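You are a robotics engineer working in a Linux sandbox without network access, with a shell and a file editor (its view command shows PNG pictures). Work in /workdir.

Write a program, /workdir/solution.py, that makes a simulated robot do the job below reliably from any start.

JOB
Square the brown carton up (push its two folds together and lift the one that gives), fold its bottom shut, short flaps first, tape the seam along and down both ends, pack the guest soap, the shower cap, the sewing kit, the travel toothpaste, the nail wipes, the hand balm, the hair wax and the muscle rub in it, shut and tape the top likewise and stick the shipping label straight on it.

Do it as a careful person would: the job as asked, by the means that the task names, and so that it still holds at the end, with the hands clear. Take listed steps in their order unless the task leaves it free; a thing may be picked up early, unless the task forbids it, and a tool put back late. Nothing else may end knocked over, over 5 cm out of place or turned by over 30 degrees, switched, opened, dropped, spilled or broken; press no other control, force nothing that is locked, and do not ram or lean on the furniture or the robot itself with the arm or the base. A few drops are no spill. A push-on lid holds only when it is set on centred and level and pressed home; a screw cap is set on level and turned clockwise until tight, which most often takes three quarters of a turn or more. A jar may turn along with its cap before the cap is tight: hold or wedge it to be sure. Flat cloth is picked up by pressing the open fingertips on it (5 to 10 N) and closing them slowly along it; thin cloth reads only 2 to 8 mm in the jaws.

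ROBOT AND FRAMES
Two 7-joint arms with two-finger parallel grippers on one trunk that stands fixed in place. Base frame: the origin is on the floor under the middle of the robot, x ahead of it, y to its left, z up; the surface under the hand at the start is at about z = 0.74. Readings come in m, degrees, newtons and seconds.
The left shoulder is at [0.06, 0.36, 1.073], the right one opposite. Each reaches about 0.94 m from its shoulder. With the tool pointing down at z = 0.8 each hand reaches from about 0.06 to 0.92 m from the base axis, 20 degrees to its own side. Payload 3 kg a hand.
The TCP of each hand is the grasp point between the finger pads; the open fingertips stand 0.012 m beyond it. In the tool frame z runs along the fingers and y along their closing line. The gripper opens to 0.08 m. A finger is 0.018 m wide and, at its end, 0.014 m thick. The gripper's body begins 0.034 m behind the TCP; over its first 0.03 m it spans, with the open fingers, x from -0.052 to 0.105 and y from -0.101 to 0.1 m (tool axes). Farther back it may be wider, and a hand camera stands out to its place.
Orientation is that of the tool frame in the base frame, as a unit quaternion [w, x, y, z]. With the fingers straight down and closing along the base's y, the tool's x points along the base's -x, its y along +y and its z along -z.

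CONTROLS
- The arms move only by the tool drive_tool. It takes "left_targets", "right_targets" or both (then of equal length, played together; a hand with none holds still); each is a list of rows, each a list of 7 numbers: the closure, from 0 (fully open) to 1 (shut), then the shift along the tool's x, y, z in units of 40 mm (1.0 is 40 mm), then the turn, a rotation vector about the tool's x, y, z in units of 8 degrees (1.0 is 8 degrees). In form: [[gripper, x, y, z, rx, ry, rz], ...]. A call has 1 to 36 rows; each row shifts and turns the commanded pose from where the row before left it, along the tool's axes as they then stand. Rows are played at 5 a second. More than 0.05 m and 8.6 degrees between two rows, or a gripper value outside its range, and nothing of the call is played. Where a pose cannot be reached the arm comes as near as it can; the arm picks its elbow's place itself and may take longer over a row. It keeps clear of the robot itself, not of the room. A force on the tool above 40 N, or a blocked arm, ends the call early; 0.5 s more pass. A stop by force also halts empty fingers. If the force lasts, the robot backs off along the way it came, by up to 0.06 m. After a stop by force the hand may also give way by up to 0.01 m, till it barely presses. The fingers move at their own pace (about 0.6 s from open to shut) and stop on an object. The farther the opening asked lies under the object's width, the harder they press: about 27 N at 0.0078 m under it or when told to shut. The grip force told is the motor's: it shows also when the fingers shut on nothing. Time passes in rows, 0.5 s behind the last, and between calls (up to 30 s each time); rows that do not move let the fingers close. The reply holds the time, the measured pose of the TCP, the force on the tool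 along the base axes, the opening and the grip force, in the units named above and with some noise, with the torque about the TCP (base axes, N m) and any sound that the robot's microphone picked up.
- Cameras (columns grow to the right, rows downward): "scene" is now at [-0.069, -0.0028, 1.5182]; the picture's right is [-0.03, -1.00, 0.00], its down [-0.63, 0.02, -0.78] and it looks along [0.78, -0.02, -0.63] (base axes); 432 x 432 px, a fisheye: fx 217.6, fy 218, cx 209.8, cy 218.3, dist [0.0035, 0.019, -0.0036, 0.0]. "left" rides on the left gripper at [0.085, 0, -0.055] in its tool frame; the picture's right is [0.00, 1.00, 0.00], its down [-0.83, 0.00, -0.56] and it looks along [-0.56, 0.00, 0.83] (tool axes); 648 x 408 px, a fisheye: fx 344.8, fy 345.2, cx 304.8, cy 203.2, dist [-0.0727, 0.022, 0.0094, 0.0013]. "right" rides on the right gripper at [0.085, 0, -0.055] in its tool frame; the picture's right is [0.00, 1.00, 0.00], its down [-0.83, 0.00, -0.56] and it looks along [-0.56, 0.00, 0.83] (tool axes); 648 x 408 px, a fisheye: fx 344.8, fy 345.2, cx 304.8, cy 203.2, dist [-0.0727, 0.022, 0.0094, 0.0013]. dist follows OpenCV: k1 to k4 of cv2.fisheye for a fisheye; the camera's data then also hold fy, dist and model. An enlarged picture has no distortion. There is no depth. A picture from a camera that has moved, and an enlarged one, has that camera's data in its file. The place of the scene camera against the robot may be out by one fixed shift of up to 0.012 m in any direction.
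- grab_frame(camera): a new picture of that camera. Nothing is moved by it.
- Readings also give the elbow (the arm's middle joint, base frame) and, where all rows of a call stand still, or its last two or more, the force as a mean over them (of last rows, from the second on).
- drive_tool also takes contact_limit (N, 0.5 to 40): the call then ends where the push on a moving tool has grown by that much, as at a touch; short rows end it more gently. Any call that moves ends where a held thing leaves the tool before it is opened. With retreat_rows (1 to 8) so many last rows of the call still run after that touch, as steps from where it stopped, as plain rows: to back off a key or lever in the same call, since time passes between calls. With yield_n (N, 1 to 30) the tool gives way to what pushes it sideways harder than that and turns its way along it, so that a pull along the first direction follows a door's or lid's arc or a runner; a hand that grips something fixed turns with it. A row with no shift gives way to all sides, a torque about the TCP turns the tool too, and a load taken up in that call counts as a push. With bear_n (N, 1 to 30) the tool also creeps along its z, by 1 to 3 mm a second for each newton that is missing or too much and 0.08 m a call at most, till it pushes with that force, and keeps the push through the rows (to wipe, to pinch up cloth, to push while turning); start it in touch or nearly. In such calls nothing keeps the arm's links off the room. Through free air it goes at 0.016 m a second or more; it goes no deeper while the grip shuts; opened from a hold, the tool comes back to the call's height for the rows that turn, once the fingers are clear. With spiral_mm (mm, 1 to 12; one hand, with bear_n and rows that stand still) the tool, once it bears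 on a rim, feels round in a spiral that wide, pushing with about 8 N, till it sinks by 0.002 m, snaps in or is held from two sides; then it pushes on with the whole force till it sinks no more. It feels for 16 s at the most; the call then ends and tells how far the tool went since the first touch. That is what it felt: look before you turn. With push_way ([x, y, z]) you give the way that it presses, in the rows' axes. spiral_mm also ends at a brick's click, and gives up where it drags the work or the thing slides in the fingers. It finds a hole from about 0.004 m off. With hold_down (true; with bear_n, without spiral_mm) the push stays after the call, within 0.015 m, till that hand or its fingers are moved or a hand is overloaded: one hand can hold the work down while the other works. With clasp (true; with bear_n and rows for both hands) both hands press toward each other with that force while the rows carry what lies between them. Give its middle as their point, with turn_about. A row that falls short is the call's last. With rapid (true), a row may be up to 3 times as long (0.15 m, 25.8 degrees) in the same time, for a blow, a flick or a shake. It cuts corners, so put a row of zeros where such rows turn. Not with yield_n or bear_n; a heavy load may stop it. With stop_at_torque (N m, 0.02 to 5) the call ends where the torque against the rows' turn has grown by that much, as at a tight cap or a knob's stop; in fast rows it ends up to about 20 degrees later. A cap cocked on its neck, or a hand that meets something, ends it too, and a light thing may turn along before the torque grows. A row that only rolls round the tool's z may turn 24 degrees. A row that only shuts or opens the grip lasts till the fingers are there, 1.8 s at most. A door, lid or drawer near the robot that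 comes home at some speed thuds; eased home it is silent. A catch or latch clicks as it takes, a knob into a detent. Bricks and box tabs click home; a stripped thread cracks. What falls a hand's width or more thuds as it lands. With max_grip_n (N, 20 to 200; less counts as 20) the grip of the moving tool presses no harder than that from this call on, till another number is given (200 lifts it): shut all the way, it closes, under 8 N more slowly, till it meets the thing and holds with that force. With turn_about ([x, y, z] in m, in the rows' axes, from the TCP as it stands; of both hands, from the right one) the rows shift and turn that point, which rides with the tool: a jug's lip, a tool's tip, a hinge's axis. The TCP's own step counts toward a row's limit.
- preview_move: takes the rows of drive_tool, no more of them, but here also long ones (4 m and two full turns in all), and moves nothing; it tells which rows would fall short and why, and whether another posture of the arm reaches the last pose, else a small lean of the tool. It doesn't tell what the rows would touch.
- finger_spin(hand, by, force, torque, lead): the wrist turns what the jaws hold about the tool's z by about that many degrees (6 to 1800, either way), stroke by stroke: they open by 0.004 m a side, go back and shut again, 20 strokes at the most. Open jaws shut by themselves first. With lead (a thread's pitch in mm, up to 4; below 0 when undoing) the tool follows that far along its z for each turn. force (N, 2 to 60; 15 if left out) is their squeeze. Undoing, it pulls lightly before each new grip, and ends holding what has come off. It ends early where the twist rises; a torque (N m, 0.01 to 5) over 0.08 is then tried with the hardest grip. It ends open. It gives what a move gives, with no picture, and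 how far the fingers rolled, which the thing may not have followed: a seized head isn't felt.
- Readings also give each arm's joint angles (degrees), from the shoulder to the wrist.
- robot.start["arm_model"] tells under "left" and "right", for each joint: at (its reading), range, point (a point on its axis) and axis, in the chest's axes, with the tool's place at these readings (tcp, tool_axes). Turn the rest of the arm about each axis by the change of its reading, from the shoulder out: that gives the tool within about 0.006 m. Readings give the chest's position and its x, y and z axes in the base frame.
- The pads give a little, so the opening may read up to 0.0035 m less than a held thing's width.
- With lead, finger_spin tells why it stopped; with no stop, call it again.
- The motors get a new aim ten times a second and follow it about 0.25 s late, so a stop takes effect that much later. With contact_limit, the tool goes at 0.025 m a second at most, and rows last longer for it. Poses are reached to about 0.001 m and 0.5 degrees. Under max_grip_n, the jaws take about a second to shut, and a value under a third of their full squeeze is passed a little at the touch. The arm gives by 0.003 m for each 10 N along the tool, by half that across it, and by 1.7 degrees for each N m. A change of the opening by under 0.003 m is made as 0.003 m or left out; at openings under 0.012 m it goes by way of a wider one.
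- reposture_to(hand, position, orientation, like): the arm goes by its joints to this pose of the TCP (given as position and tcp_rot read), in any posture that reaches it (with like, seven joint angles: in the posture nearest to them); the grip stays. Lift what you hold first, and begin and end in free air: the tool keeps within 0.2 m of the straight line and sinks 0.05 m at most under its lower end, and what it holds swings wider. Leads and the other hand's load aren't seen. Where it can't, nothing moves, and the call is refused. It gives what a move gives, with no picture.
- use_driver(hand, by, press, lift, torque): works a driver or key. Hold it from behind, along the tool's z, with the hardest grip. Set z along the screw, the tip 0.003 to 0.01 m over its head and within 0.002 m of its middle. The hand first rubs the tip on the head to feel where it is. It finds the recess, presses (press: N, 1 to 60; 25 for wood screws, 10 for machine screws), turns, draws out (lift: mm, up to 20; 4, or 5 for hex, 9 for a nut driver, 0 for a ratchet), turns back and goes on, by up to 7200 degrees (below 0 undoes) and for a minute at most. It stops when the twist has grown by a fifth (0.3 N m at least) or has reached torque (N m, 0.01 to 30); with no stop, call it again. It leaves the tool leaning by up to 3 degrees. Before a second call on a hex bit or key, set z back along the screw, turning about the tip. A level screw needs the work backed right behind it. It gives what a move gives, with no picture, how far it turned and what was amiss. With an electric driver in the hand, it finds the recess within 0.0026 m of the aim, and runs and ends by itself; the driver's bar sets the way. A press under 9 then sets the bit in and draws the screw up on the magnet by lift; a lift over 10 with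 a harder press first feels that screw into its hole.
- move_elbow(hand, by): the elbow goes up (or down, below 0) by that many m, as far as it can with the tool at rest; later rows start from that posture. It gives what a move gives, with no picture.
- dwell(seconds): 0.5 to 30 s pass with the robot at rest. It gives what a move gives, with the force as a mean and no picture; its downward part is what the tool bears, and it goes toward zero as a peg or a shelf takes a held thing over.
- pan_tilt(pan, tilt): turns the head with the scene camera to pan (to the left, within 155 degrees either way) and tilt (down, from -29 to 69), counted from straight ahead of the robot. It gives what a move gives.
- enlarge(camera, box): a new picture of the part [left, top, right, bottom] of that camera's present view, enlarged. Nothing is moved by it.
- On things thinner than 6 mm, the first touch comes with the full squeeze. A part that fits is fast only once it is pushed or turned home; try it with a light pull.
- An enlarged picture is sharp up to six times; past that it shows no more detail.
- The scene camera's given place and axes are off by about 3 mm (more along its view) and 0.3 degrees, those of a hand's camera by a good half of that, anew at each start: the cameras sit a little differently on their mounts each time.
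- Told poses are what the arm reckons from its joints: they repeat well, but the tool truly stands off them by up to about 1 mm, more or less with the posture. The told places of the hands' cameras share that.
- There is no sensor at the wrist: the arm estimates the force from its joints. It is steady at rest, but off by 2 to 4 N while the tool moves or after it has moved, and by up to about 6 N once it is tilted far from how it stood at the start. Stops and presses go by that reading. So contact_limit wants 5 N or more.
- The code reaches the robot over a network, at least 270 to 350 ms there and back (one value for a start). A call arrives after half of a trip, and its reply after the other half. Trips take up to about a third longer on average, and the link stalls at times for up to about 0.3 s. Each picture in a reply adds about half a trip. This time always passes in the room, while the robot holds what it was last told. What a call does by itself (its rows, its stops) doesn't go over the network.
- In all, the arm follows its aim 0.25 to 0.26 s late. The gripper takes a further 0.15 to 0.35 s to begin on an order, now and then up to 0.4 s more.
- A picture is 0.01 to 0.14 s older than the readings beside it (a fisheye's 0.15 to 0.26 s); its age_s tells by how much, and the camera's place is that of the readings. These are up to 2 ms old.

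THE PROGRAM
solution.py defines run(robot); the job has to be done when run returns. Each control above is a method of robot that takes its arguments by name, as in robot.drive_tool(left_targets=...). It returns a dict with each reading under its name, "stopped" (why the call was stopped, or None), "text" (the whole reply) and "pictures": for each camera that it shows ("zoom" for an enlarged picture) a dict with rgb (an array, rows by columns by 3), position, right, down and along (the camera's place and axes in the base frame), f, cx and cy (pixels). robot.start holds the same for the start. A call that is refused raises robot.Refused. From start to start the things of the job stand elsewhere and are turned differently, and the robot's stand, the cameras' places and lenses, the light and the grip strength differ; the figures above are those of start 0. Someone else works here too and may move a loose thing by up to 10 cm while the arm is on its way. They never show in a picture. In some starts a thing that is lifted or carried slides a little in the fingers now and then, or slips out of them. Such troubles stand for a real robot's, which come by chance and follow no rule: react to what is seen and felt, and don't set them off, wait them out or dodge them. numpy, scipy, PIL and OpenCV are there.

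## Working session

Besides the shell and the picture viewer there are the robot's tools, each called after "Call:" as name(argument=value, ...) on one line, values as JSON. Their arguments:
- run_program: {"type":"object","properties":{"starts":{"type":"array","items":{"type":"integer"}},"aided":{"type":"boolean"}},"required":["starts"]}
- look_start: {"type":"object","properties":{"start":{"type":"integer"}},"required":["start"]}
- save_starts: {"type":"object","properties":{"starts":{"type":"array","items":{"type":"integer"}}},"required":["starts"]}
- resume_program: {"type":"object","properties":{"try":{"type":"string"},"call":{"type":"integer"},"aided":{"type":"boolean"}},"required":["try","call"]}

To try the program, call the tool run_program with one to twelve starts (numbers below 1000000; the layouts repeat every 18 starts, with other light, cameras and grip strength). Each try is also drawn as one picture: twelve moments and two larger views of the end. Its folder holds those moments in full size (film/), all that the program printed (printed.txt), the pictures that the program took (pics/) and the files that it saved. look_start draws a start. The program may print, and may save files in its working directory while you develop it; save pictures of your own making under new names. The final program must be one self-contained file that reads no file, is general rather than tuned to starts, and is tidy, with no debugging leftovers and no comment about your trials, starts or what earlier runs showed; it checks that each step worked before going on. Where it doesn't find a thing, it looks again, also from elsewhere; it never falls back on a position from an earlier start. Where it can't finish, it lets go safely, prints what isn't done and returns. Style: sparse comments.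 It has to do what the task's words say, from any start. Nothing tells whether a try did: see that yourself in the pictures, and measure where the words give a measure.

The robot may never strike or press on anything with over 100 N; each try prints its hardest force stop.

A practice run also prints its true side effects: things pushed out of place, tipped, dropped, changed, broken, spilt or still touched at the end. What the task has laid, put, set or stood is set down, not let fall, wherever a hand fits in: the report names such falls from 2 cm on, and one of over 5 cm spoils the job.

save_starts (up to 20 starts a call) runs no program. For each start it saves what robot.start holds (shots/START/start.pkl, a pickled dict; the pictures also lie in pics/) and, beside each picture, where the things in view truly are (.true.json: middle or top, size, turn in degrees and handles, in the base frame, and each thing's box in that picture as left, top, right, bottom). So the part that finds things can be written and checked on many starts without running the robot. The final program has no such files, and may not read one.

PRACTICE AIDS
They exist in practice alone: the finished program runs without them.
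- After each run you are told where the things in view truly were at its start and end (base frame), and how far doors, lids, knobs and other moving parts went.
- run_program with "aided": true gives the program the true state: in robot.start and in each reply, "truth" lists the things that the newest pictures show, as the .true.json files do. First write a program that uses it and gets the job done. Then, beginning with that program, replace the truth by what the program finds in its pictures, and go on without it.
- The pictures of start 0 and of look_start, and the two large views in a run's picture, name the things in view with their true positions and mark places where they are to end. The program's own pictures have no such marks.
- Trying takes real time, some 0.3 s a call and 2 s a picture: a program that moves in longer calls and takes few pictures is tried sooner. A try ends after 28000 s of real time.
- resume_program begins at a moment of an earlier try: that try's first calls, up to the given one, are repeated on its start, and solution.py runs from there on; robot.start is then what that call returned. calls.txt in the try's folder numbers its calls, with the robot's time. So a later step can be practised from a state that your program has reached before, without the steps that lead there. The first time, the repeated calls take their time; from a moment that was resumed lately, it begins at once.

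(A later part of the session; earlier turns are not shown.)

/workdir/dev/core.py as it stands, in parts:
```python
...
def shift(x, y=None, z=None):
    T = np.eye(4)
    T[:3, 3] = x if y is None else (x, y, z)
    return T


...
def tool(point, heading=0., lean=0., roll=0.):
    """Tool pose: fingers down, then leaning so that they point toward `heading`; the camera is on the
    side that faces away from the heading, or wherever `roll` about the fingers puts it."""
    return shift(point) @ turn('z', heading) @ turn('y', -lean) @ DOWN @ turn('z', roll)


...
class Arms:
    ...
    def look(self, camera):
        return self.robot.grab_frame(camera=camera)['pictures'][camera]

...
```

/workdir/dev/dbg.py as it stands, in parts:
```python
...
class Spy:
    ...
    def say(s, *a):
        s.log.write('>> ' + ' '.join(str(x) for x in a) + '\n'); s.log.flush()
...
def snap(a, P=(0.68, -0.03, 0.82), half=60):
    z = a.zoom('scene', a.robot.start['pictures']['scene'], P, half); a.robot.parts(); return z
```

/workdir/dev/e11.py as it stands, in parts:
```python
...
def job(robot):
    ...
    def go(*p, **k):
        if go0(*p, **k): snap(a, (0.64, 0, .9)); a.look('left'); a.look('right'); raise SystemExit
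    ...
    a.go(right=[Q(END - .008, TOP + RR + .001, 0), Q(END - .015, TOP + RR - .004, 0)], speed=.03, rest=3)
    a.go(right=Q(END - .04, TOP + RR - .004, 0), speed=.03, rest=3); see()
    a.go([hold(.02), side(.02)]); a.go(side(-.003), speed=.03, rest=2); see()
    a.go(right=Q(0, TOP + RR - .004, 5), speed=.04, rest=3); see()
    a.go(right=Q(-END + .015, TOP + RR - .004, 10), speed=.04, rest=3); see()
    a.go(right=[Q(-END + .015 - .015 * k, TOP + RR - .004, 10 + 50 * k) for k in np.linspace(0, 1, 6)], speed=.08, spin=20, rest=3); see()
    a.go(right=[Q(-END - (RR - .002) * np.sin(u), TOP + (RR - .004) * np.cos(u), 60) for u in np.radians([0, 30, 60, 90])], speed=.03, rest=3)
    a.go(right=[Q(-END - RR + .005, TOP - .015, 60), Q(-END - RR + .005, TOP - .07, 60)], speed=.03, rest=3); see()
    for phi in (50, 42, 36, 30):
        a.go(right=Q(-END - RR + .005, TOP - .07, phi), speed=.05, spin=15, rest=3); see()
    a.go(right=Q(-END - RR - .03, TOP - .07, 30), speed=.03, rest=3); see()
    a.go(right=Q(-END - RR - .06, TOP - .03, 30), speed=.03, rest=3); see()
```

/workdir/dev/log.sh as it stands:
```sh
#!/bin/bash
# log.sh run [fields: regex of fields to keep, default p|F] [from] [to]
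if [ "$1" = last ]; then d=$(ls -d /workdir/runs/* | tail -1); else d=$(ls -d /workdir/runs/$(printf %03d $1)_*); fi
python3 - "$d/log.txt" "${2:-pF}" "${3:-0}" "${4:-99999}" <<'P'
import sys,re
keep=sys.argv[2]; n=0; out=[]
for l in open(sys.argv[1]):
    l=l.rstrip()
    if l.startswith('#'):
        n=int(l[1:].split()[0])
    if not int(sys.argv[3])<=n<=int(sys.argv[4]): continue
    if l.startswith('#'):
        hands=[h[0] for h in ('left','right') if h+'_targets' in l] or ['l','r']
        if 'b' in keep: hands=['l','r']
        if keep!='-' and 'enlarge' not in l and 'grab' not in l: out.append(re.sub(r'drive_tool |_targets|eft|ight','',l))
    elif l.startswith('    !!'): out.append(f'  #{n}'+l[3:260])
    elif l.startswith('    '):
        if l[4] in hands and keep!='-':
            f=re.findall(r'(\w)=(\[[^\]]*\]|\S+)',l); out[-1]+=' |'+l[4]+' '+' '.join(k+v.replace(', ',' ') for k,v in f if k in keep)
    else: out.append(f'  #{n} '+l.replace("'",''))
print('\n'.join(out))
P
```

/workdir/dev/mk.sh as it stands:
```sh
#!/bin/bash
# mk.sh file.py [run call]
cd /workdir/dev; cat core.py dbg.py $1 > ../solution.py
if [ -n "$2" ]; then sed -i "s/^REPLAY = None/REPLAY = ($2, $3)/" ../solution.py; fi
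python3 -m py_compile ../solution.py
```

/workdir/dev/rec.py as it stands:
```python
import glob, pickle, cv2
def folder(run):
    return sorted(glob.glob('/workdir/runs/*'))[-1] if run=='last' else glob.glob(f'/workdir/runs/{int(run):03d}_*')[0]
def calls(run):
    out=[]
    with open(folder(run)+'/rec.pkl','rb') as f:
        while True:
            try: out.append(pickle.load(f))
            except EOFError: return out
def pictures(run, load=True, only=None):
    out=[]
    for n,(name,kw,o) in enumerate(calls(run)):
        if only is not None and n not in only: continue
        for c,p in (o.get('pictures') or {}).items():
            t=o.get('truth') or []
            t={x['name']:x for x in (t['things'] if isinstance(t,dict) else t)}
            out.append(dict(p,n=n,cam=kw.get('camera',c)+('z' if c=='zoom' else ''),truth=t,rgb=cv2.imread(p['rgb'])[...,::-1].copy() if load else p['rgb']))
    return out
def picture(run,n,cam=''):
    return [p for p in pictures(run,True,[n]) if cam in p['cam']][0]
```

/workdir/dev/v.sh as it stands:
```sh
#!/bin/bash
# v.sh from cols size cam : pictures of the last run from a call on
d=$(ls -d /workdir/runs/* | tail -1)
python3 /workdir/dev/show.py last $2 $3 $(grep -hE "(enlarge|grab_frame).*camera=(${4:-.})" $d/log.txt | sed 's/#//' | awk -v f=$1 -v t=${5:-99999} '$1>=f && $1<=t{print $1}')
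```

```bash
cd /workdir; dev/log.sh last pFw 75 | grep -v '>>'; dev/v.sh 75 5 310 scene
```

```text
#75 t=135.9 l=12 r=12 |l p[0.548 0.007 1.0061] F[0.8 3.0 0.5] w0.0701 |r p[0.6786 -0.3586 0.8909] F[0.4 0.2 -1.3] w0.0499
#76 t=138.6 l=9 r=9 |l p[0.5479 0.0059 0.9629] F[0.9 2.6 4.0] w0.0703 |r p[0.6789 -0.358 0.7708] F[-1.0 -0.4 0.9] w0.0499
#77 t=140.2 l=3 |l p[0.5482 0.0052 0.9453] F[-0.2 2.7 9.8] w0.058
#78 t=142.3 l=6 |l p[0.5484 0.0046 0.9328] F[-2.1 2.9 18.6] w0.049
#80 t=144.9 r=4 |r p[0.6791 -0.358 0.7715] F[-0.2 -0.3 3.5] w0.0219
#81 t=148.0 r=11 |r p[0.6787 -0.3584 1.0204] F[-0.3 0.7 -6.0] w0.0219
#82 t=152.1 r=16 |r p[0.8274 -0.1461 1.1513] F[0.9 -0.9 -3.2] w0.0219
#83 t=155.8 r=14 |r p[0.8275 0.0059 1.0364] F[1.1 0.0 -3.2] w0.0219
#84 t=157.3 r=3 |r p[0.803 0.0052 1.0357] F[0.4 -0.1 -2.9] w0.0219
#85 t=159.4 r=6 |r p[0.7938 0.0048 1.0373] F[5.2 0.2 -2.9] w0.0219
#86 t=163.1 r=14 |r p[0.794 0.005 1.1024] F[4.7 -0.2 -2.6] w0.0219
  #86 !! heard: rip, rip
#87 t=165.7 r=8 |r p[0.7854 0.0053 1.114] F[1.8 0.7 -3.3] w0.0219
#90 t=168.9 r=6 |r p[0.7725 0.0057 1.1136] F[2.9 0.4 5.7] w0.0219
  #90 !! heard: rip
#91 t=171.3 r=8 |r p[0.7469 0.0062 1.1138] F[2.7 1.7 7.1] w0.0219
  #91 !! heard: rip
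#94 t=176.1 l=13 |l p[0.6404 0.0714 0.9414] F[-0.9 2.4 -2.1] w0.0499
#95 t=178.2 l=6 |l p[0.6411 0.0708 0.9334] F[-6.2 4.2 35.1] w0.0503
#98 t=183.3 r=15 |r p[0.6571 0.0061 1.1161] F[0.8 -0.1 4.5] w0.0219
  #98 !! heard: rip, rip
#101 t=189.1 r=18 |r p[0.5426 0.0059 1.1168] F[3.8 -1.2 7.3] w0.0219
  #101 !! heard: rip, rip, rip
#104 t=194.9 r=19 |r p[0.3839 0.0065 1.0475] F[-1.0 0.4 2.7] w0.0219
#107 t=198.9 r=6 |r p[0.3745 0.0069 1.0381] F[-2.2 0.9 -1.5] w0.0219
  #107 !! heard: rip
#108 t=203.1 r=16 |r p[0.3768 0.0074 0.9674] F[-3.8 -2.4 -2.9] w0.0221
  #108 !! heard: rip
#111 t=206.5 r=7 |r p[0.4008 0.0068 0.9904] F[-2.9 1.5 -6.3] w0.0221
#114 t=209.8 r=6 |r p[0.4195 0.0079 1.0064] F[-11.0 -0.8 -0.9] w0.0221
#117 t=213.0 r=6 |r p[0.435 0.0091 1.0179] F[-18.0 1.0 6.8] w0.0223
#120 t=216.3 r=6 |r p[0.451 0.0106 1.0292] F[-21.8 -0.2 15.5] w0.0232
#123 t=220.1 r=9 |r p[0.4235 0.0066 1.0225] F[1.7 0.6 -2.8] w0.0221
#126 t=224.5 r=12 |r p[0.3925 0.0068 1.0624] F[1.8 -0.2 -2.6] w0.0221
14
```

View /tmp/a.png

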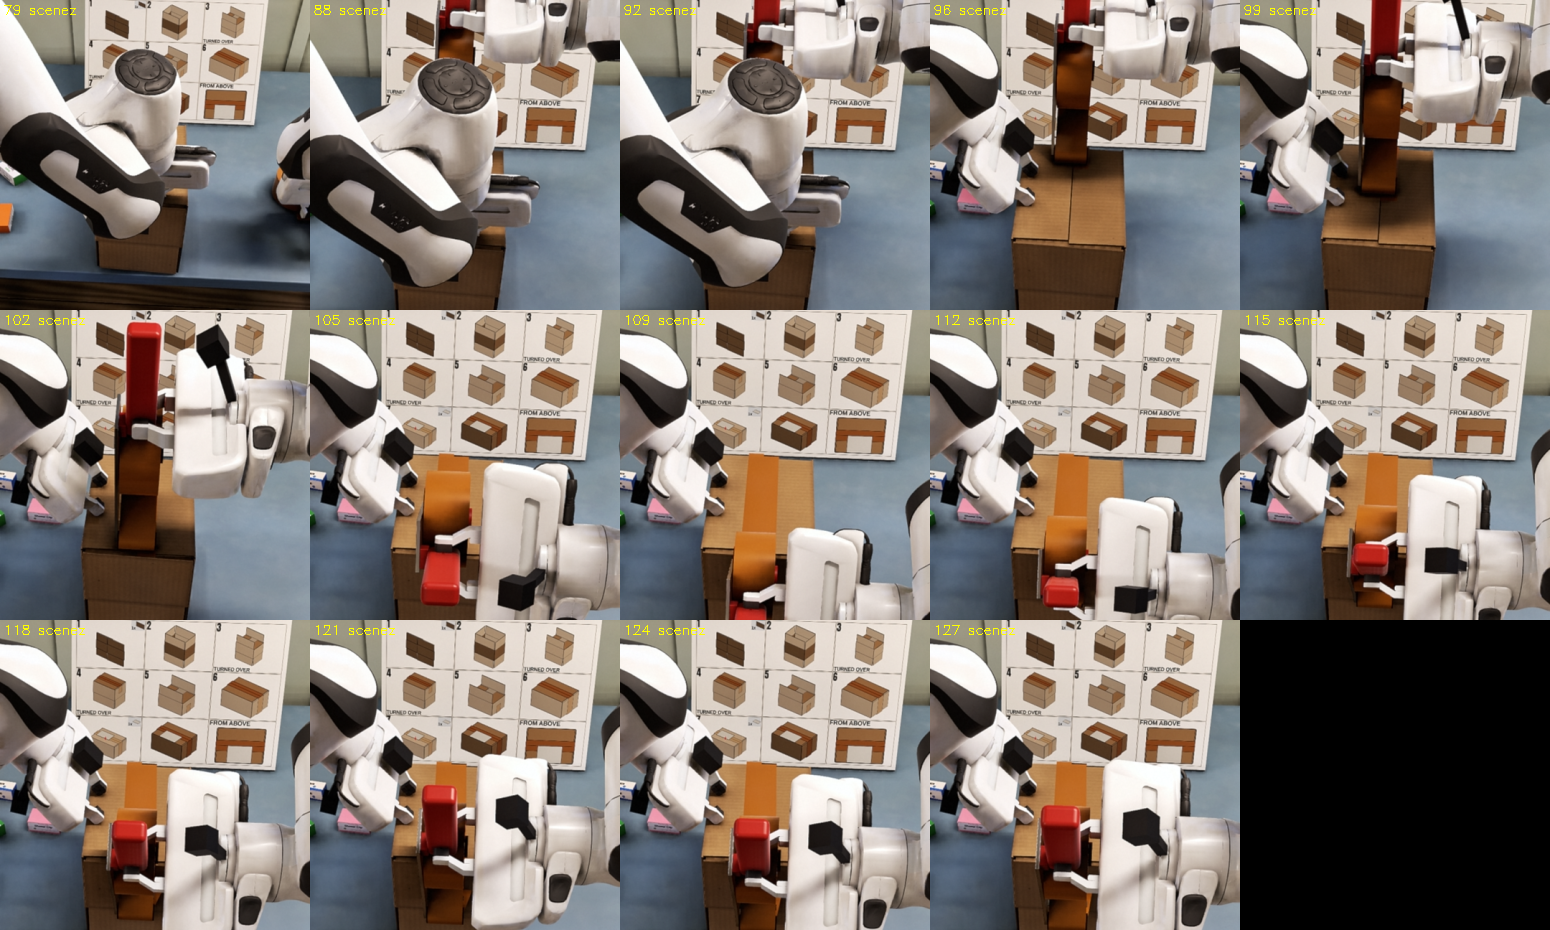

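```bash
cd /workdir; ls runs/028_start35/film | head -30; python3 -c "
import cv2,glob,numpy as np
fs=sorted(glob.glob('runs/028_start35/film/*'))
for f in fs: print(f, cv2.imread(f).shape if f.endswith(('png','jpg')) else '')
print(cv2.imread('runs/028_start35/film.png').shape)
"; grep -A3 -E '^#(114|117|120|123|126) ' runs/028_start35/log.txt | grep -v '^    l' | cut -c1-200
```

```text
00_132s.png
01_140s.png
02_148s.png
03_156s.png
04_166s.png
05_176s.png
06_176s.png
07_189s.png
08_203s.png
09_214s.png
10_225s.png
11_226s.png
runs/028_start35/film/00_132s.png (400, 640, 3)
runs/028_start35/film/01_140s.png (400, 640, 3)
runs/028_start35/film/02_148s.png (400, 640, 3)
runs/028_start35/film/03_156s.png (400, 640, 3)
runs/028_start35/film/04_166s.png (400, 640, 3)
runs/028_start35/film/05_176s.png (400, 640, 3)
runs/028_start35/film/06_176s.png (400, 640, 3)
runs/028_start35/film/07_189s.png (400, 640, 3)
runs/028_start35/film/08_203s.png (400, 640, 3)
runs/028_start35/film/09_214s.png (400, 640, 3)
runs/028_start35/film/10_225s.png (400, 640, 3)
runs/028_start35/film/11_226s.png (400, 640, 3)
(1000, 1280, 3)
#114 t=209.8 drive_tool right_targets=6
    r p=[0.4195, 0.0079, 1.0064] z=[0.0, 1.0, -0.0] F=[-11.0, -0.8, -0.9] M=[-0.17, 1.11, -0.15] w=0.0221 g=35.0 q=[8.4, 4.0, 18.2, 147.5, 113.3, 76.4, -15.3]
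#115 t=209.8 enlarge camera=scene box=[170, 119, 270, 219]
--
#117 t=213.0 drive_tool right_targets=6
    r p=[0.435, 0.0091, 1.0179] z=[-0.0, 1.0, -0.0] F=[-18.0, 1.0, 6.8] M=[-0.21, 1.07, -0.08] w=0.0223 g=35.5 q=[8.0, 4.2, 17.9, 145.1, 111.9, 76.0, -6.7]
#118 t=213.0 enlarge camera=scene box=[170, 119, 270, 219]
--
#120 t=216.3 drive_tool right_targets=6
    r p=[0.451, 0.0106, 1.0292] z=[-0.01, 1.0, 0.01] F=[-21.8, -0.2, 15.5] M=[0.12, 1.13, 0.28] w=0.0232 g=34.7 q=[7.6, 4.9, 17.6, 142.4, 110.6, 76.1, 0.9]
#121 t=216.3 enlarge camera=scene box=[170, 119, 270, 219]
--
#123 t=220.1 drive_tool right_targets=9
    r p=[0.4235, 0.0066, 1.0225] z=[0.01, 1.0, 0.0] F=[1.7, 0.6, -2.8] M=[0.04, 0.55, 0.54] w=0.0221 g=34.7 q=[8.2, 1.6, 18.3, 147.5, 113.2, 76.3, -1.8]
#124 t=220.1 enlarge camera=scene box=[170, 119, 270, 219]
--
#126 t=224.5 drive_tool right_targets=12
    r p=[0.3925, 0.0068, 1.0624] z=[0.01, 1.0, 0.0] F=[1.8, -0.2, -2.6] M=[-0.22, 0.32, 0.46] w=0.0221 g=35.6 q=[9.8, -9.2, 19.3, 152.8, 115.8, 75.7, 3.6]
#127 t=224.5 enlarge camera=scene box=[170, 119, 270, 219]
```

View /workdir/runs/028_start35/film.png

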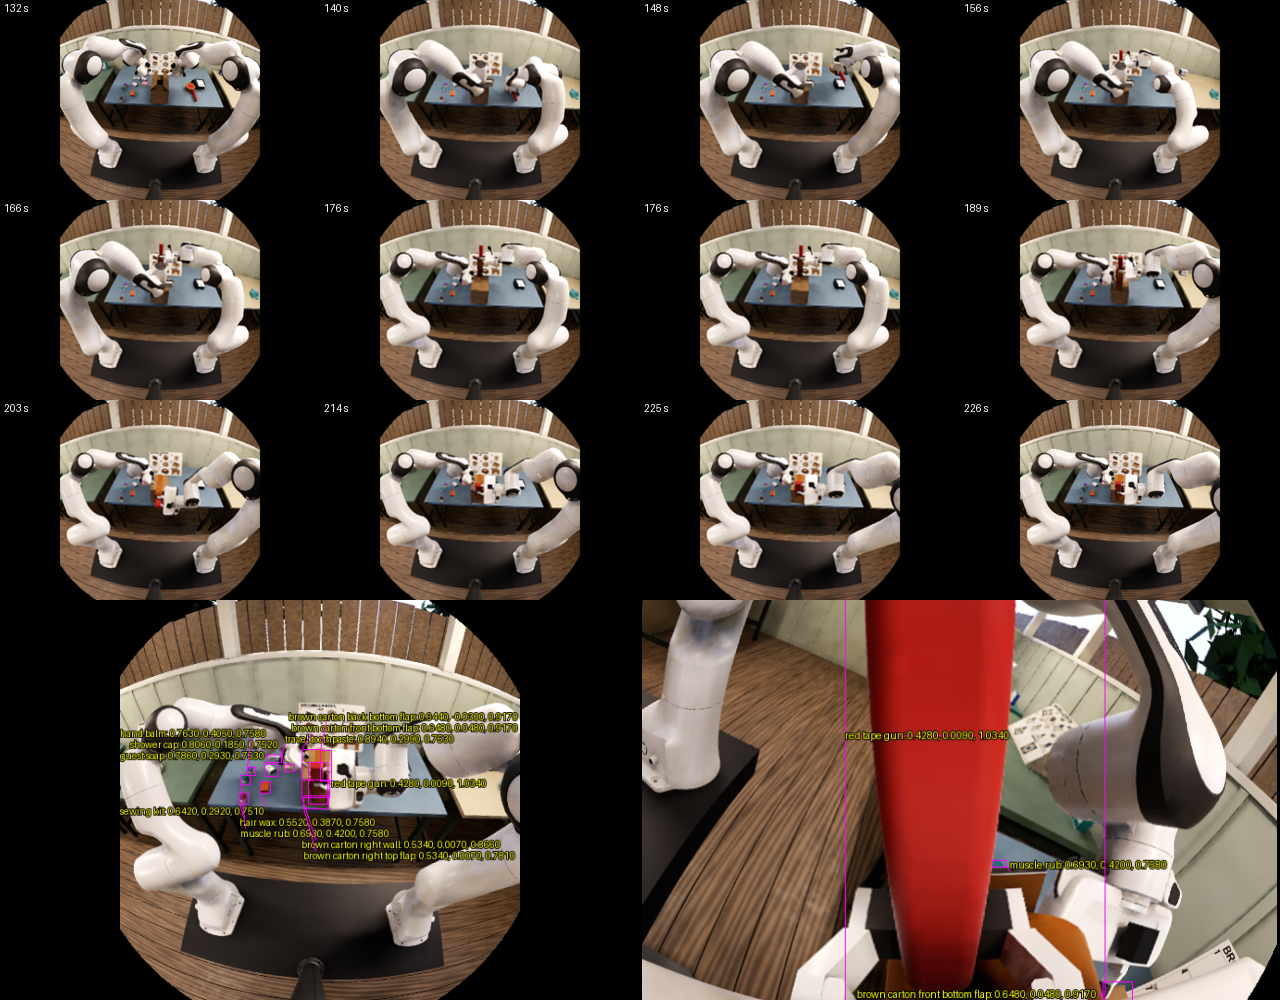

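```bash
cd /workdir; python3 dev/show.py last 2 640 124 127 125 128
```

```text
4
```

View /tmp/a.png

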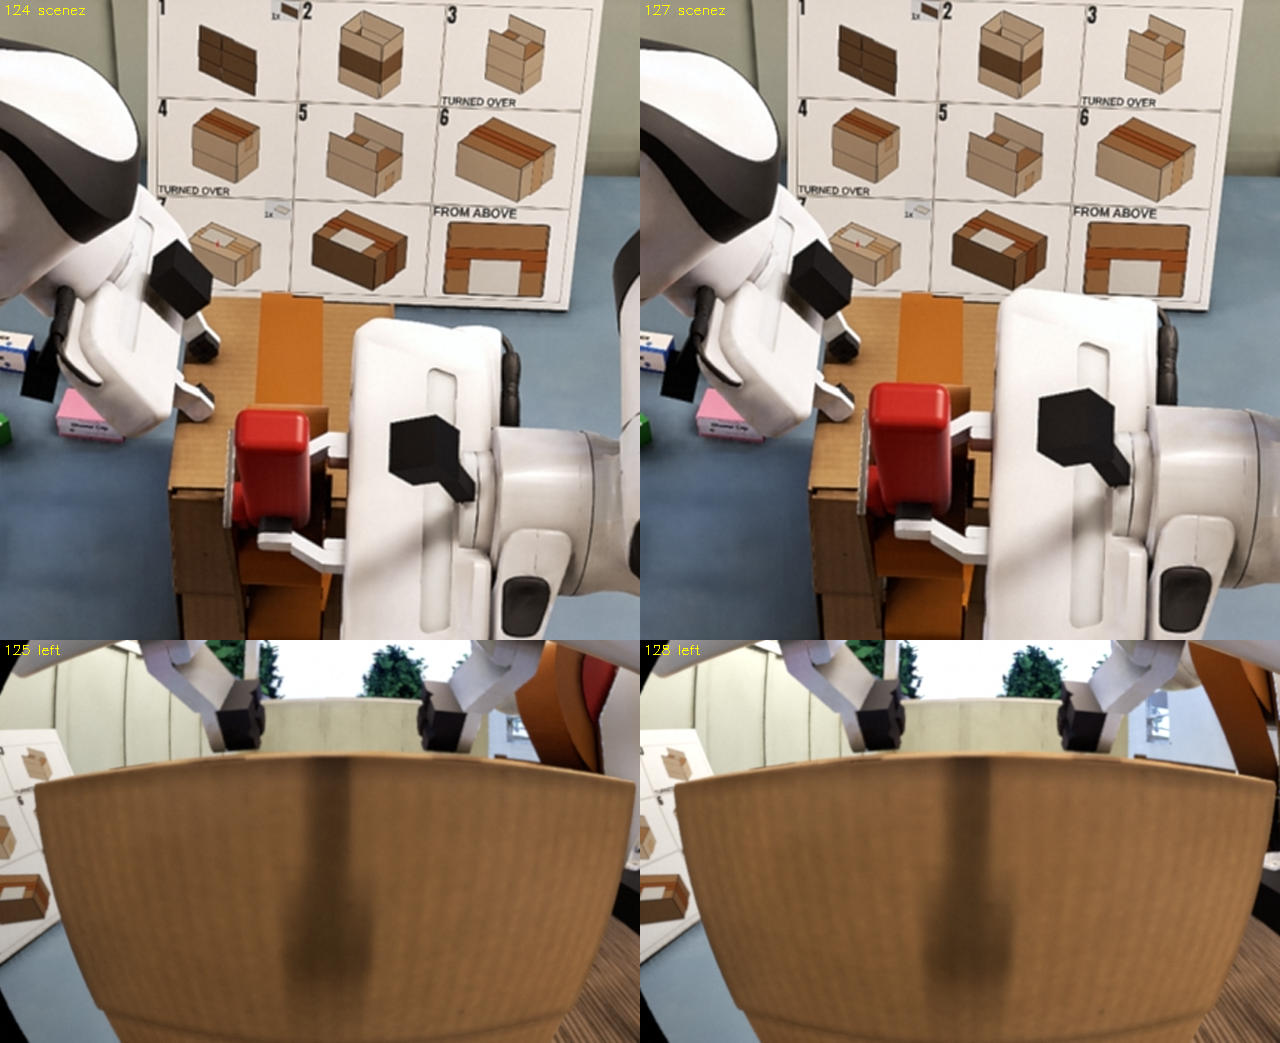

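```bash
cd /workdir/dev; cp e11.py e12.py; cat >> e12.py <<'E'
    def see2(): snap(a, (0.53, -.02, .88), 45)
    see2()
    a.go(right=shift(0, -.06, 0) @ Q(-END - RR - .06, TOP - .03, 30), speed=.04, rest=3); see2()
    a.go(right=shift(0, -.14, 0) @ Q(-END - RR - .06, TOP - .03, 30), speed=.04, rest=3); see2()
    a.go([side(.03), tool([.45, .2, .92], -50, 0)], speed=.15); a.look('left')
E
./mk.sh e12.py 28 128
```

```text
(no output)
```

Call:
resume_program(try="028_start35", call=128, aided=true)

```text
start 35: the program ran to its end; ended at 238 s after 7 calls; force stops 0; side effects: parcel gun is still touched; picture: runs/029_start35/film.png
truly, at the start (base frame, m): brown carton middle [0.705, 0.035, 0.742], turned -90.0 degrees; guest soap middle [0.786, 0.293, 0.753], turned 46.0 degrees; brown carton inside top [0.66, 0.035, 0.818], turned -90.0 degrees; shower cap middle [0.806, 0.185, 0.752], turned -95.0 degrees; sewing kit middle [0.642, 0.292, 0.751], turned -176.0 degrees; travel toothpaste middle [0.894, 0.299, 0.753], turned -99.0 degrees; nail wipes middle [0.886, 0.202, 0.755], turned 52.0 degrees; hand balm middle [0.763, 0.405, 0.758], turned -5.0 degrees; hair wax middle [0.552, 0.387, 0.758], turned 160.0 degrees; muscle rub middle [0.693, 0.42, 0.758], turned 9.0 degrees; shipping label middle [0.795, -0.455, 0.815], turned -90.0 degrees; brown carton back wall middle [0.705, -0.115, 0.751], turned to 178.0 degrees (shut 90.0, open 0.0); brown carton back bottom flap middle [0.616, -0.115, 0.751], turned to 0.0 degrees (shut 90.0, open 0.0); brown carton back top flap middle [0.794, -0.115, 0.751], turned to 0.0 degrees (shut 90.0, open 0.0); red tape gun middle [0.719, -0.321, 0.769], turned 2.0 degrees; brown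 carton front bottom flap middle [0.616, 0.035, 0.742], turned to 0.0 degrees (shut 90.0, open 0.0)
truly, at the end (base frame, m): brown carton middle [0.645, 0.086, 0.866], turned -179.0 degrees; guest soap middle [0.786, 0.293, 0.753], turned 46.0 degrees; brown carton inside top [0.646, 0.009, 0.911], turned -179.0 degrees; shower cap middle [0.806, 0.185, 0.752], turned -95.0 degrees; sewing kit middle [0.642, 0.292, 0.751], turned -176.0 degrees; travel toothpaste middle [0.894, 0.299, 0.753], turned -99.0 degrees; nail wipes middle [0.886, 0.202, 0.755], turned 52.0 degrees; hand balm middle [0.763, 0.405, 0.758], turned -5.0 degrees; hair wax middle [0.552, 0.387, 0.758], turned 160.0 degrees; muscle rub middle [0.693, 0.42, 0.758], turned 9.0 degrees; shipping label middle [0.795, -0.455, 0.815], turned -90.0 degrees; red tape gun middle [0.429, -0.132, 1.034], turned -3.0 degrees; brown carton right wall middle [0.532, 0.007, 0.866], turned to 87.8 degrees (shut 90.0, open 0.0); brown carton right bottom flap middle [0.57, 0.007, 0.913], turned to 90.0 degrees (shut 90.0, open 0.0); brown carton front bottom flap middle [0.646, 0.048, 0.917], turned to 90.3 degrees (shut 90.0, open 0.0); brown carton right top flap middle [0.532, 0.008, 0.782], turned to 0.0 degrees (shut 90.0, open 0.0)
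truly, parts that move: brown carton back wall turns from 90 (shut) to 0 (open) degrees: 178 at the start, 92.6 to 178 on the way, 92.6 at the end; brown carton back bottom flap turns from 90 (shut) to 0 (open) degrees: 0 at the start, 0 to 90.3 on the way, 90.2 at the end; brown carton back top flap turns from 90 (shut) to 0 (open) degrees: 0 at the start, 0 to 0 on the way, 0 at the end; brown carton front bottom flap turns from 90 (shut) to 0 (open) degrees: 0 at the start, 0 to 90.3 on the way, 90.3 at the end; brown carton right bottom flap turns from 90 (shut) to 0 (open) degrees: 89.7 at the start, 89.7 to 90 on the way, 90 at the end; brown carton left bottom flap turns from 90 (shut) to 0 (open) degrees: 89.5 at the start, 89.5 to 90 on the way, 90 at the end; brown carton right wall turns from 90 (shut) to 0 (open) degrees: 87.4 at the start, 87.4 to 87.8 on the way, 87.8 at the end; brown carton right top flap turns from 90 (shut) to 0 (open) degrees: 0 at the start, 0 to 0 on the way, 0 at the end
```

```bash
cd /workdir; dev/log.sh last pFw 129 | grep -v '>>'; dev/v.sh 129 2 560
```

```text
#130 t=229.8 r=11 |r p[0.3924 -0.0532 1.0618] F[0.4 0.4 -3.2] w0.0219
#132 t=234.0 r=14 |r p[0.3924 -0.1338 1.0622] F[-1.5 1.5 -2.7] w0.0219
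  #132 !! heard: snap
#134 t=237.6 l=10 |l p[0.4505 0.199 0.9185] F[0.2 3.2 -0.6] w0.0499
4
```

View /tmp/a.png

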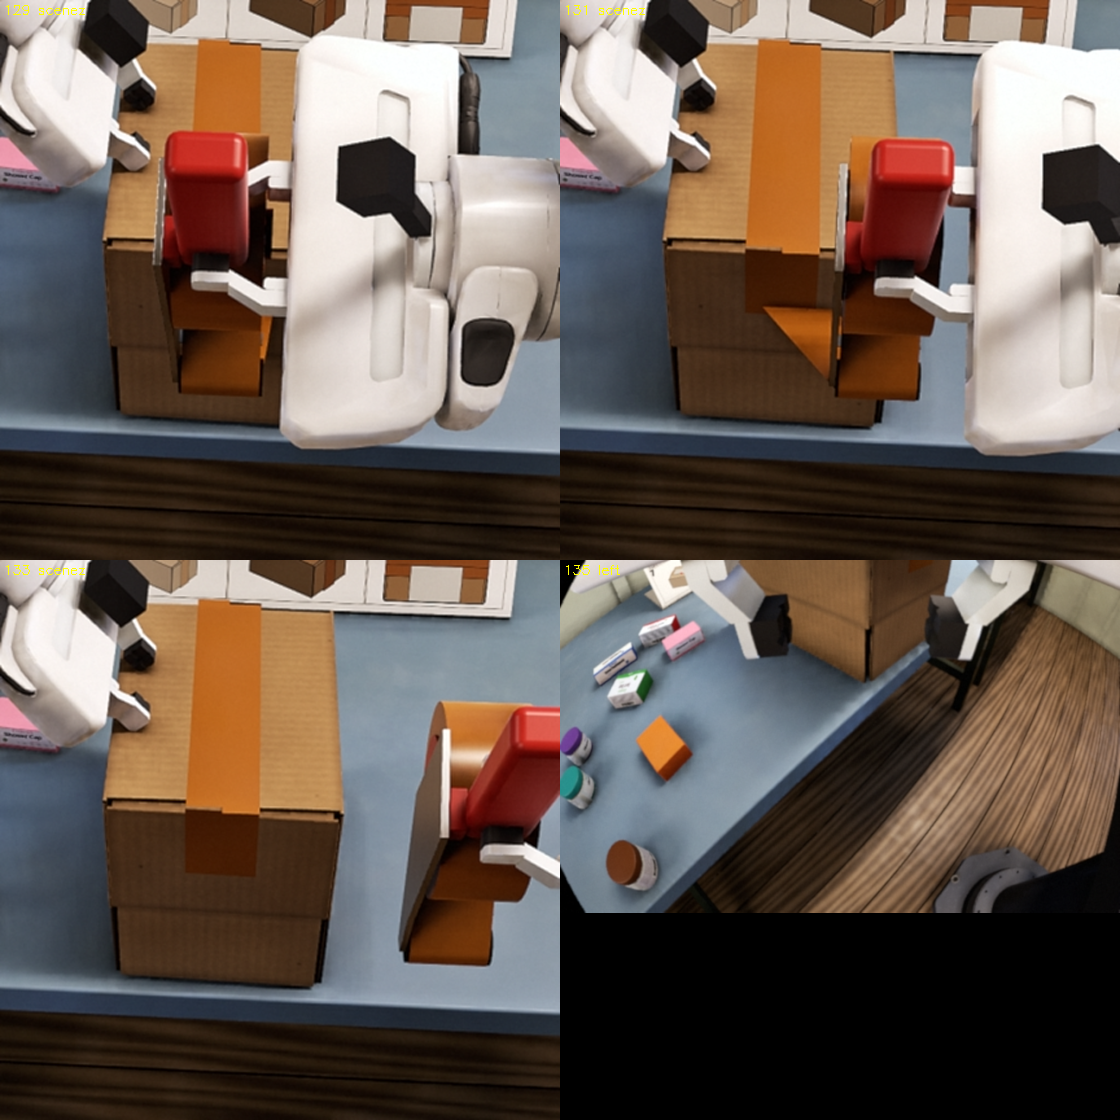

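```bash
cd /workdir; cat dev/ortho.py; ls runs/00[6-9]*/pics | head -70; python3 dev/show.py 26 1 900 76
```

```text
import sys; sys.path.insert(0,'/workdir/dev')
from core import *
import json, pickle
def load(f):
    p=json.load(open(f.replace('.png','.json')))
    for k in ('position','right','down','along'): p[k]=np.array(p[k])
    p['rgb']=cv2.imread(f)[...,::-1].copy(); return p
def ortho(pic,x0,x1,y0,y1,z,res,T=np.eye(4),grid=None):
    xs=np.arange(x1,x0,-res); ys=np.arange(y1,y0,-res)
    Y,X=np.meshgrid(ys,xs); P=apply(T,np.stack([X,Y,np.full_like(X,z)],-1))
    uv=project(pic,P).astype(np.float32)
    im=cv2.remap(pic['rgb'][...,::-1].copy(),uv[...,0],uv[...,1],cv2.INTER_LINEAR)
    if grid:
        ov=im.copy()
        for a in np.arange(np.ceil(x0/grid),x1/grid)*grid:
            r=int(round((x1-a)/res)); cv2.line(ov,(0,r),(9999,r),(0,255,0),1); cv2.putText(im,'%d'%round(a*1000),(0,r),0,.35,(0,255,255)); cv2.putText(ov,'%d'%round(a*1000),(0,r),0,.35,(0,255,255))
        for a in np.arange(np.ceil(y0/grid),y1/grid)*grid:
            c=int(round((y1-a)/res)); cv2.line(ov,(c,0),(c,9999),(0,255,0),1); cv2.putText(im,'%d'%round(a*1000),(c,10),0,.35,(0,255,255)); cv2.putText(ov,'%d'%round(a*1000),(c,10),0,.35,(0,255,255))
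        im=cv2.addWeighted(ov,.3,im,.7,0)
    return im
runs/006_start0/pics:
000_left.json
000_left.png
000_right.json
000_right.png
000_scene.json
000_scene.png
007_right.json
007_right.png
008_zoom.json
008_zoom.png
012_right.json
012_right.png
013_zoom.json
013_zoom.png
017_right.json
017_right.png
018_zoom.json
018_zoom.png
022_right.json
022_right.png
023_zoom.json
023_zoom.png

runs/007_start17/pics:
000_left.json
000_left.png
000_right.json
000_right.png
000_scene.json
000_scene.png
011_zoom.json
011_zoom.png
013_right.json
013_right.png
018_zoom.json
018_zoom.png
021_zoom.json
021_zoom.png
023_zoom.json
023_zoom.png
026_zoom.json
026_zoom.png
028_zoom.json
028_zoom.png
031_zoom.json
031_zoom.png

runs/008_start17/pics:
000_left.json
000_left.png
000_right.json
000_right.png
000_scene.json
000_scene.png
014_zoom.json
014_zoom.png
016_zoom.json
016_zoom.png
019_zoom.json
019_zoom.png
021_zoom.json
021_zoom.png
024_zoom.json
024_zoom.png
027_zoom.json
027_zoom.png

runs/009_start17/pics:
000_left.json
1
```

View /tmp/a.png

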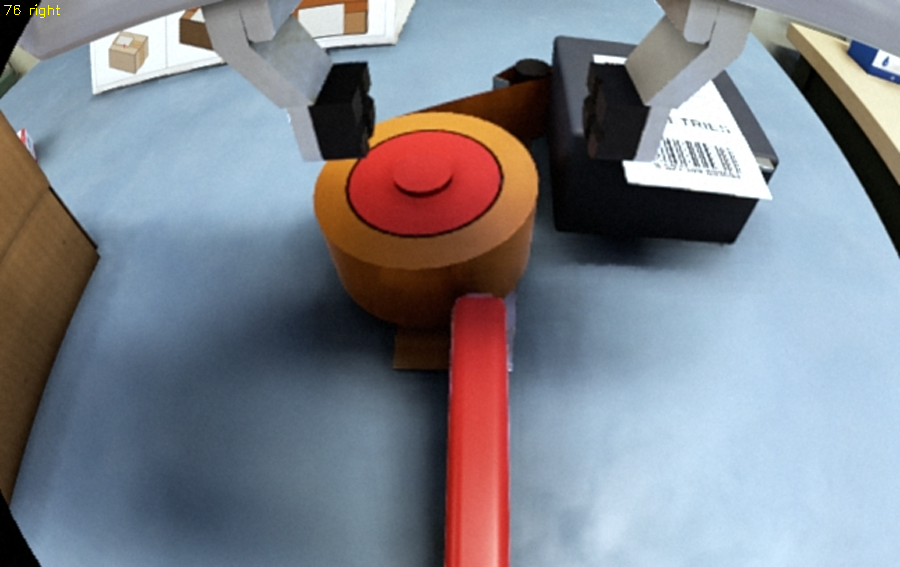

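```bash
cd /workdir/dev; python3 - <<'E'
s=open('e11.py').read()
s=s[:s.index("    for phi in (50, 42, 36, 30):")]
s+='''    def t(d, h, phi, **k):
        a.go(right=Q(-END - RR - d, TOP + h, phi), speed=.04, spin=15, rest=2, **k); r.say(d, h, phi)
        if 'heard' in a.now['text'] and a.now['text'].split('heard:')[1].replace('rip', '').strip(' ,\\n'):
            a.go(right=shift(-.04, 0, .02) @ a.aim['right']); a.go(right=shift(0, -.14, 0) @ a.aim['right']); snap(a, (0.53, -.02, .88), 45); raise SystemExit
    t(.005, -.07, 60); t(.005, -.04, 55)
    for d, phi in ((0, 45), (-.002, 40), (-.002, 35), (0, 30), (.002, 25), (.004, 20)): t(d, -.04, phi)
    t(.02, -.04, 50); t(.02, -.07, 75)
    for d in (.04, .06, .08, .10): t(d, -.04, 40)
    for d in (.11, .12, .13, .14, .15, .16): t(d, 0, 20)
'''
open('e12.py','w').write(s)
E
./mk.sh e12.py 28 110
```

```text
(no output)
```

Call:
resume_program(try="028_start35", call=110, aided=true)

```text
start 35: the program ran to its end; ended at 217 s after 7 calls; force stops 0; side effects: parcel front bottom is still touched; parcel gun is still touched; picture: runs/030_start35/film.png
truly, at the start (base frame, m): brown carton middle [0.705, 0.035, 0.742], turned -90.0 degrees; guest soap middle [0.786, 0.293, 0.753], turned 46.0 degrees; brown carton inside top [0.66, 0.035, 0.818], turned -90.0 degrees; shower cap middle [0.806, 0.185, 0.752], turned -95.0 degrees; sewing kit middle [0.642, 0.292, 0.751], turned -176.0 degrees; travel toothpaste middle [0.894, 0.299, 0.753], turned -99.0 degrees; nail wipes middle [0.886, 0.202, 0.755], turned 52.0 degrees; hand balm middle [0.763, 0.405, 0.758], turned -5.0 degrees; hair wax middle [0.552, 0.387, 0.758], turned 160.0 degrees; muscle rub middle [0.693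, 0.42, 0.758], turned 9.0 degrees; shipping label middle [0.795, -0.455, 0.815], turned -90.0 degrees; brown carton back wall middle [0.705, -0.115, 0.751], turned to 178.0 degrees (shut 90.0, open 0.0); brown carton back bottom flap middle [0.616, -0.115, 0.751], turned to 0.0 degrees (shut 90.0, open 0.0); brown carton back top flap middle [0.794, -0.115, 0.751], turned to 0.0 degrees (shut 90.0, open 0.0); red tape gun middle [0.719, -0.321, 0.769], turned 2.0 degrees; brown carton front bottom flap middle [0.616, 0.035, 0.742], turned to 0.0 degrees (shut 90.0, open 0.0)
truly, at the end (base frame, m): brown carton middle [0.645, 0.084, 0.866], turned 180.0 degrees; guest soap middle [0.786, 0.293, 0.753], turned 46.0 degrees; brown carton inside top [0.645, 0.007, 0.911], turned 180.0 degrees; shower cap middle [0.806, 0.185, 0.752], turned -95.0 degrees; sewing kit middle [0.642, 0.292, 0.751], turned -176.0 degrees; travel toothpaste middle [0.894, 0.299, 0.753], turned -99.0 degrees; hand balm middle [0.763, 0.405, 0.758], turned -5.0 degrees; hair wax middle [0.552, 0.387, 0.758], turned 160.0 degrees; muscle rub middle [0.693, 0.42, 0.758], turned 9.0 degrees; shipping label middle [0.795, -0.455, 0.815], turned -90.0 degrees; brown carton front bottom flap middle [0.645, 0.046, 0.917], turned to 90.3 degrees (shut 90.0, open 0.0); red tape gun middle [0.425, -0.13, 1.037], turned 0.0 degrees; brown carton right bottom flap middle [0.568, 0.006, 0.913], turned to 90.0 degrees (shut 90.0, open 0.0); brown carton back bottom flap middle [0.638, -0.031, 0.917], turned to 90.2 degrees (shut 90.0, open 0.0); brown carton right wall middle [0.53, 0.008, 0.866], turned to 87.4 degrees (shut 90.0, open 0.0); brown carton left wall middle [0.753, 0.007, 0.866], turned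 to 87.4 degrees (shut 90.0, open 0.0)
truly, parts that move: brown carton back wall turns from 90 (shut) to 0 (open) degrees: 178 at the start, 92.6 to 178 on the way, 92.6 at the end; brown carton back bottom flap turns from 90 (shut) to 0 (open) degrees: 0 at the start, 0 to 90.3 on the way, 90.2 at the end; brown carton back top flap turns from 90 (shut) to 0 (open) degrees: 0 at the start, 0 to 0 on the way, 0 at the end; brown carton front bottom flap turns from 90 (shut) to 0 (open) degrees: 0 at the start, 0 to 90.3 on the way, 90.3 at the end; brown carton right bottom flap turns from 90 (shut) to 0 (open) degrees: 89.7 at the start, 89.7 to 90 on the way, 90 at the end; brown carton left bottom flap turns from 90 (shut) to 0 (open) degrees: 89.5 at the start, 89.5 to 90 on the way, 90 at the end; brown carton right wall turns from 90 (shut) to 0 (open) degrees: 87.4 at the start, 87.4 to 87.4 on the way, 87.4 at the end; brown carton left wall turns from 90 (shut) to 0 (open) degrees: 87.4 at the start, 87.4 to 87.4 on the way, 87.4 at the end
```

```bash
cd /workdir; dev/log.sh last pFM 111; dev/v.sh 111 1 500
```

```text
#111 t=206.3 r=4 |r p[0.3688 0.0064 0.9678] F[2.7 -0.1 -5.1] M[0.2 0.58 0.48]
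  #111 >> 0.005 -0.07 60
#112 t=208.8 r=8 |r p[0.3799 0.0066 1.0093] F[0.8 0.2 -6.0] M[0.2 0.37 0.37]
  #112 >> 0.005 -0.04 55
#113 t=211.1 r=7 |r p[0.4101 0.0064 1.031] F[-0.5 1.0 -5.5] M[0.14 0.67 0.37]
  #113 >> 0 -0.04 45
#114 t=213.0 r=5 |r p[0.4241 0.0067 1.0391] F[-6.0 0.9 -3.6] M[0.13 0.98 0.04]
  #114 !! heard: snap
  #114 >> -0.002 -0.04 40
#115 t=214.3 r=2 |r p[0.386 0.0069 1.0583] F[1.7 0.7 -5.0] M[0.01 0.58 0.54]
#116 t=215.9 r=4 |r p[0.3855 -0.1334 1.0581] F[0.8 -0.2 -1.7] M[-0.23 0.44 0.36]
  #117 >> {front B: 90.3, left B: 90.0, right B: 90.0, back B: 90.2} {carton: ([0.645, 0.084, 0.866], 180.0, 90)}
1
```

View /tmp/a.png

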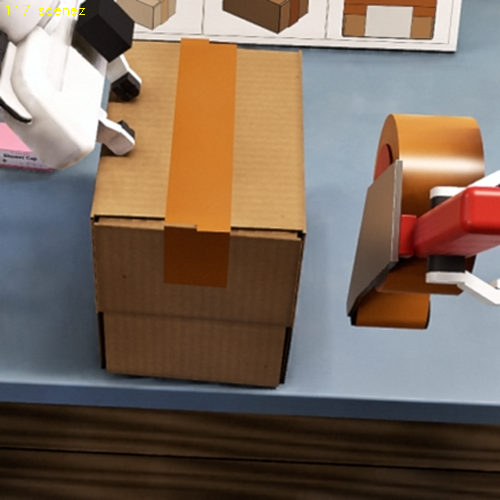

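```bash
cd /workdir
dev/log.sh 21 Fq 20 40 | grep -v '>>' | cut -c1-230; echo; dev/log.sh 22 Fq 22 42 | grep -v '>>' | cut -c1-230
```

```text
#20 t=43.0 l=3 r=3 |l F[0.9 0.6 -2.8] q[-41.6 57.6 51.8 114.7 71.2 37.9 -18.0] |r F[-0.5 0.1 1.4] q[-14.5 42.6 22.7 113.5 92.2 58.4 -21.2]
#22 t=45.5 l=5 r=5 |l F[-0.6 11.7 -0.3] q[-40.5 57.8 52.2 114.4 71.8 36.9 -18.0] |r F[1.7 -7.6 5.9] q[-13.8 43.1 23.4 113.0 93.7 57.5 -21.7]
#24 t=47.6 l=3 r=3 |l F[-0.9 15.5 1.6] q[-40.3 57.9 52.2 114.3 71.8 36.8 -18.0] |r F[1.7 -12.2 7.6] q[-13.7 43.1 23.4 112.9 93.9 57.3 -21.7]
#25 t=49.1 l=3 r=3 |l F[0.9 14.4 -4.3] q[-42.6 54.9 55.2 116.4 72.6 36.0 -16.1] |r F[1.4 -13.4 -0.7] q[-14.2 38.7 24.1 115.0 93.5 57.1 -19.0]
#27 t=51.5 l=4 r=4 |l F[-0.3 13.9 -5.2] q[-44.7 49.8 58.1 118.5 73.6 36.8 -12.8] |r F[0.1 -10.9 -1.1] q[-15.0 33.1 25.0 117.3 93.4 57.5 -15.4]
#29 t=53.5 l=3 r=3 |l F[0.8 13.3 -6.4] q[-45.9 47.2 59.7 119.4 74.0 37.3 -10.9] |r F[0.0 -11.3 -0.5] q[-15.3 30.5 25.4 118.3 93.3 57.8 -13.6]
#31 t=55.6 l=3 r=3 |l F[2.3 10.6 -4.1] q[-47.2 44.7 61.2 120.2 74.4 37.9 -9.1] |r F[0.2 -12.4 0.2] q[-15.6 27.7 25.8 119.0 93.2 58.1 -11.4]
#33 t=57.7 l=3 r=3 |l F[1.3 15.0 -5.2] q[-48.5 42.0 62.8 120.8 74.8 38.8 -7.0] |r F[0.4 -12.8 0.3] q[-15.9 25.2 26.1 119.5 93.0 58.5 -9.3]
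#35 t=60.6 l=7 r=7 |l F[0.6 13.1 -4.1] q[-42.8 39.7 56.4 116.5 66.5 43.9 20.6] |r F[-0.6 -11.0 -0.6] q[-14.3 27.2 24.5 115.1 84.1 59.0 16.1]
#37 t=62.7 l=3 r=3 |l F[-0.3 13.6 -3.4] q[-41.8 39.4 55.3 115.7 65.2 44.9 25.5] |r F[-0.1 -11.7 -0.3] q[-13.9 27.6 24.0 114.1 82.4 59.4 21.1]
#39 t=64.6 l=2 r=2 |l F[1.2 13.1 -5.4] q[-41.3 39.6 54.8 115.3 64.7 45.5 27.4] |r F[-0.9 -11.5 0.4] q[-13.9 28.0 23.9 113.6 81.7 59.9 22.9]

#22 t=45.7 l=5 r=5 |l F[0.3 12.6 -1.3] q[-37.3 59.9 47.1 109.1 63.2 48.1 2.8] |r F[1.7 -9.5 4.6] q[-12.1 47.4 19.7 107.5 86.1 66.3 -3.3]
#24 t=47.8 l=3 r=3 |l F[-2.1 17.2 2.5] q[-37.2 59.9 47.0 108.9 63.0 48.3 3.1] |r F[1.8 -13.4 3.9] q[-12.2 47.4 19.8 107.5 86.3 66.2 -3.4]
#25 t=49.5 l=4 r=4 |l F[1.1 12.9 -3.9] q[-39.2 55.0 49.8 111.9 65.2 48.0 4.8] |r F[-1.0 -14.1 -1.8] q[-12.7 41.8 20.6 110.4 85.9 66.4 -0.4]
#27 t=52.0 l=5 r=5 |l F[1.2 13.7 -4.8] q[-38.3 49.1 49.2 111.6 64.3 51.9 24.7] |r F[0.3 -13.2 -0.2] q[-12.6 37.6 20.4 110.2 82.9 68.1 19.8]
#29 t=54.2 l=4 r=4 |l F[1.4 12.7 -3.9] q[-36.6 48.9 47.4 109.9 63.0 54.1 35.1] |r F[-0.6 -14.0 1.6] q[-12.0 38.3 19.8 108.6 80.9 68.9 30.3]
#31 t=56.2 l=3 r=3 |l F[0.6 13.1 -4.6] q[-35.9 49.0 46.6 109.2 62.4 55.1 39.1] |r F[0.8 -12.9 0.7] q[-12.0 38.8 19.7 108.0 80.6 69.4 34.3]
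#33 t=58.7 l=5 r=5 |l F[1.1 13.1 -3.9] q[-33.7 49.3 44.2 106.7 61.0 58.2 52.8] |r F[1.2 -11.1 0.2] q[-11.4 40.2 18.8 105.6 78.2 71.3 47.9]
#35 t=61.6 l=7 r=7 |l F[1.2 12.4 -3.6] q[-30.9 50.6 40.9 102.9 59.6 63.4 73.3] |r F[0.5 -11.4 0.7] q[-10.7 43.0 17.8 101.7 75.7 75.0 68.7]
#37 t=65.0 l=9 r=9 |l F[2.7 12.4 -4.0] q[-26.5 55.9 35.9 95.8 58.8 70.9 102.7] |r F[-0.1 -13.5 1.7] q[-9.7 49.7 16.1 94.9 73.4 80.7 98.8]
#39 t=67.7 l=6 r=6 |l F[1.6 14.0 -3.5] q[-26.9 58.0 36.5 94.9 57.4 70.2 102.5] |r F[-0.3 -12.9 4.1] q[-9.5 51.3 16.0 94.0 73.3 80.4 98.2]
#41 t=70.2 l=5 r=5 |l F[1.0 0.9 -3.4] q[-29.6 57.0 34.8 95.2 55.6 73.9 102.5] |r F[-0.6 -0.8 -1.1] q[-12.2 50.8 14.5 94.3 70.9 83.9 97.9]
```

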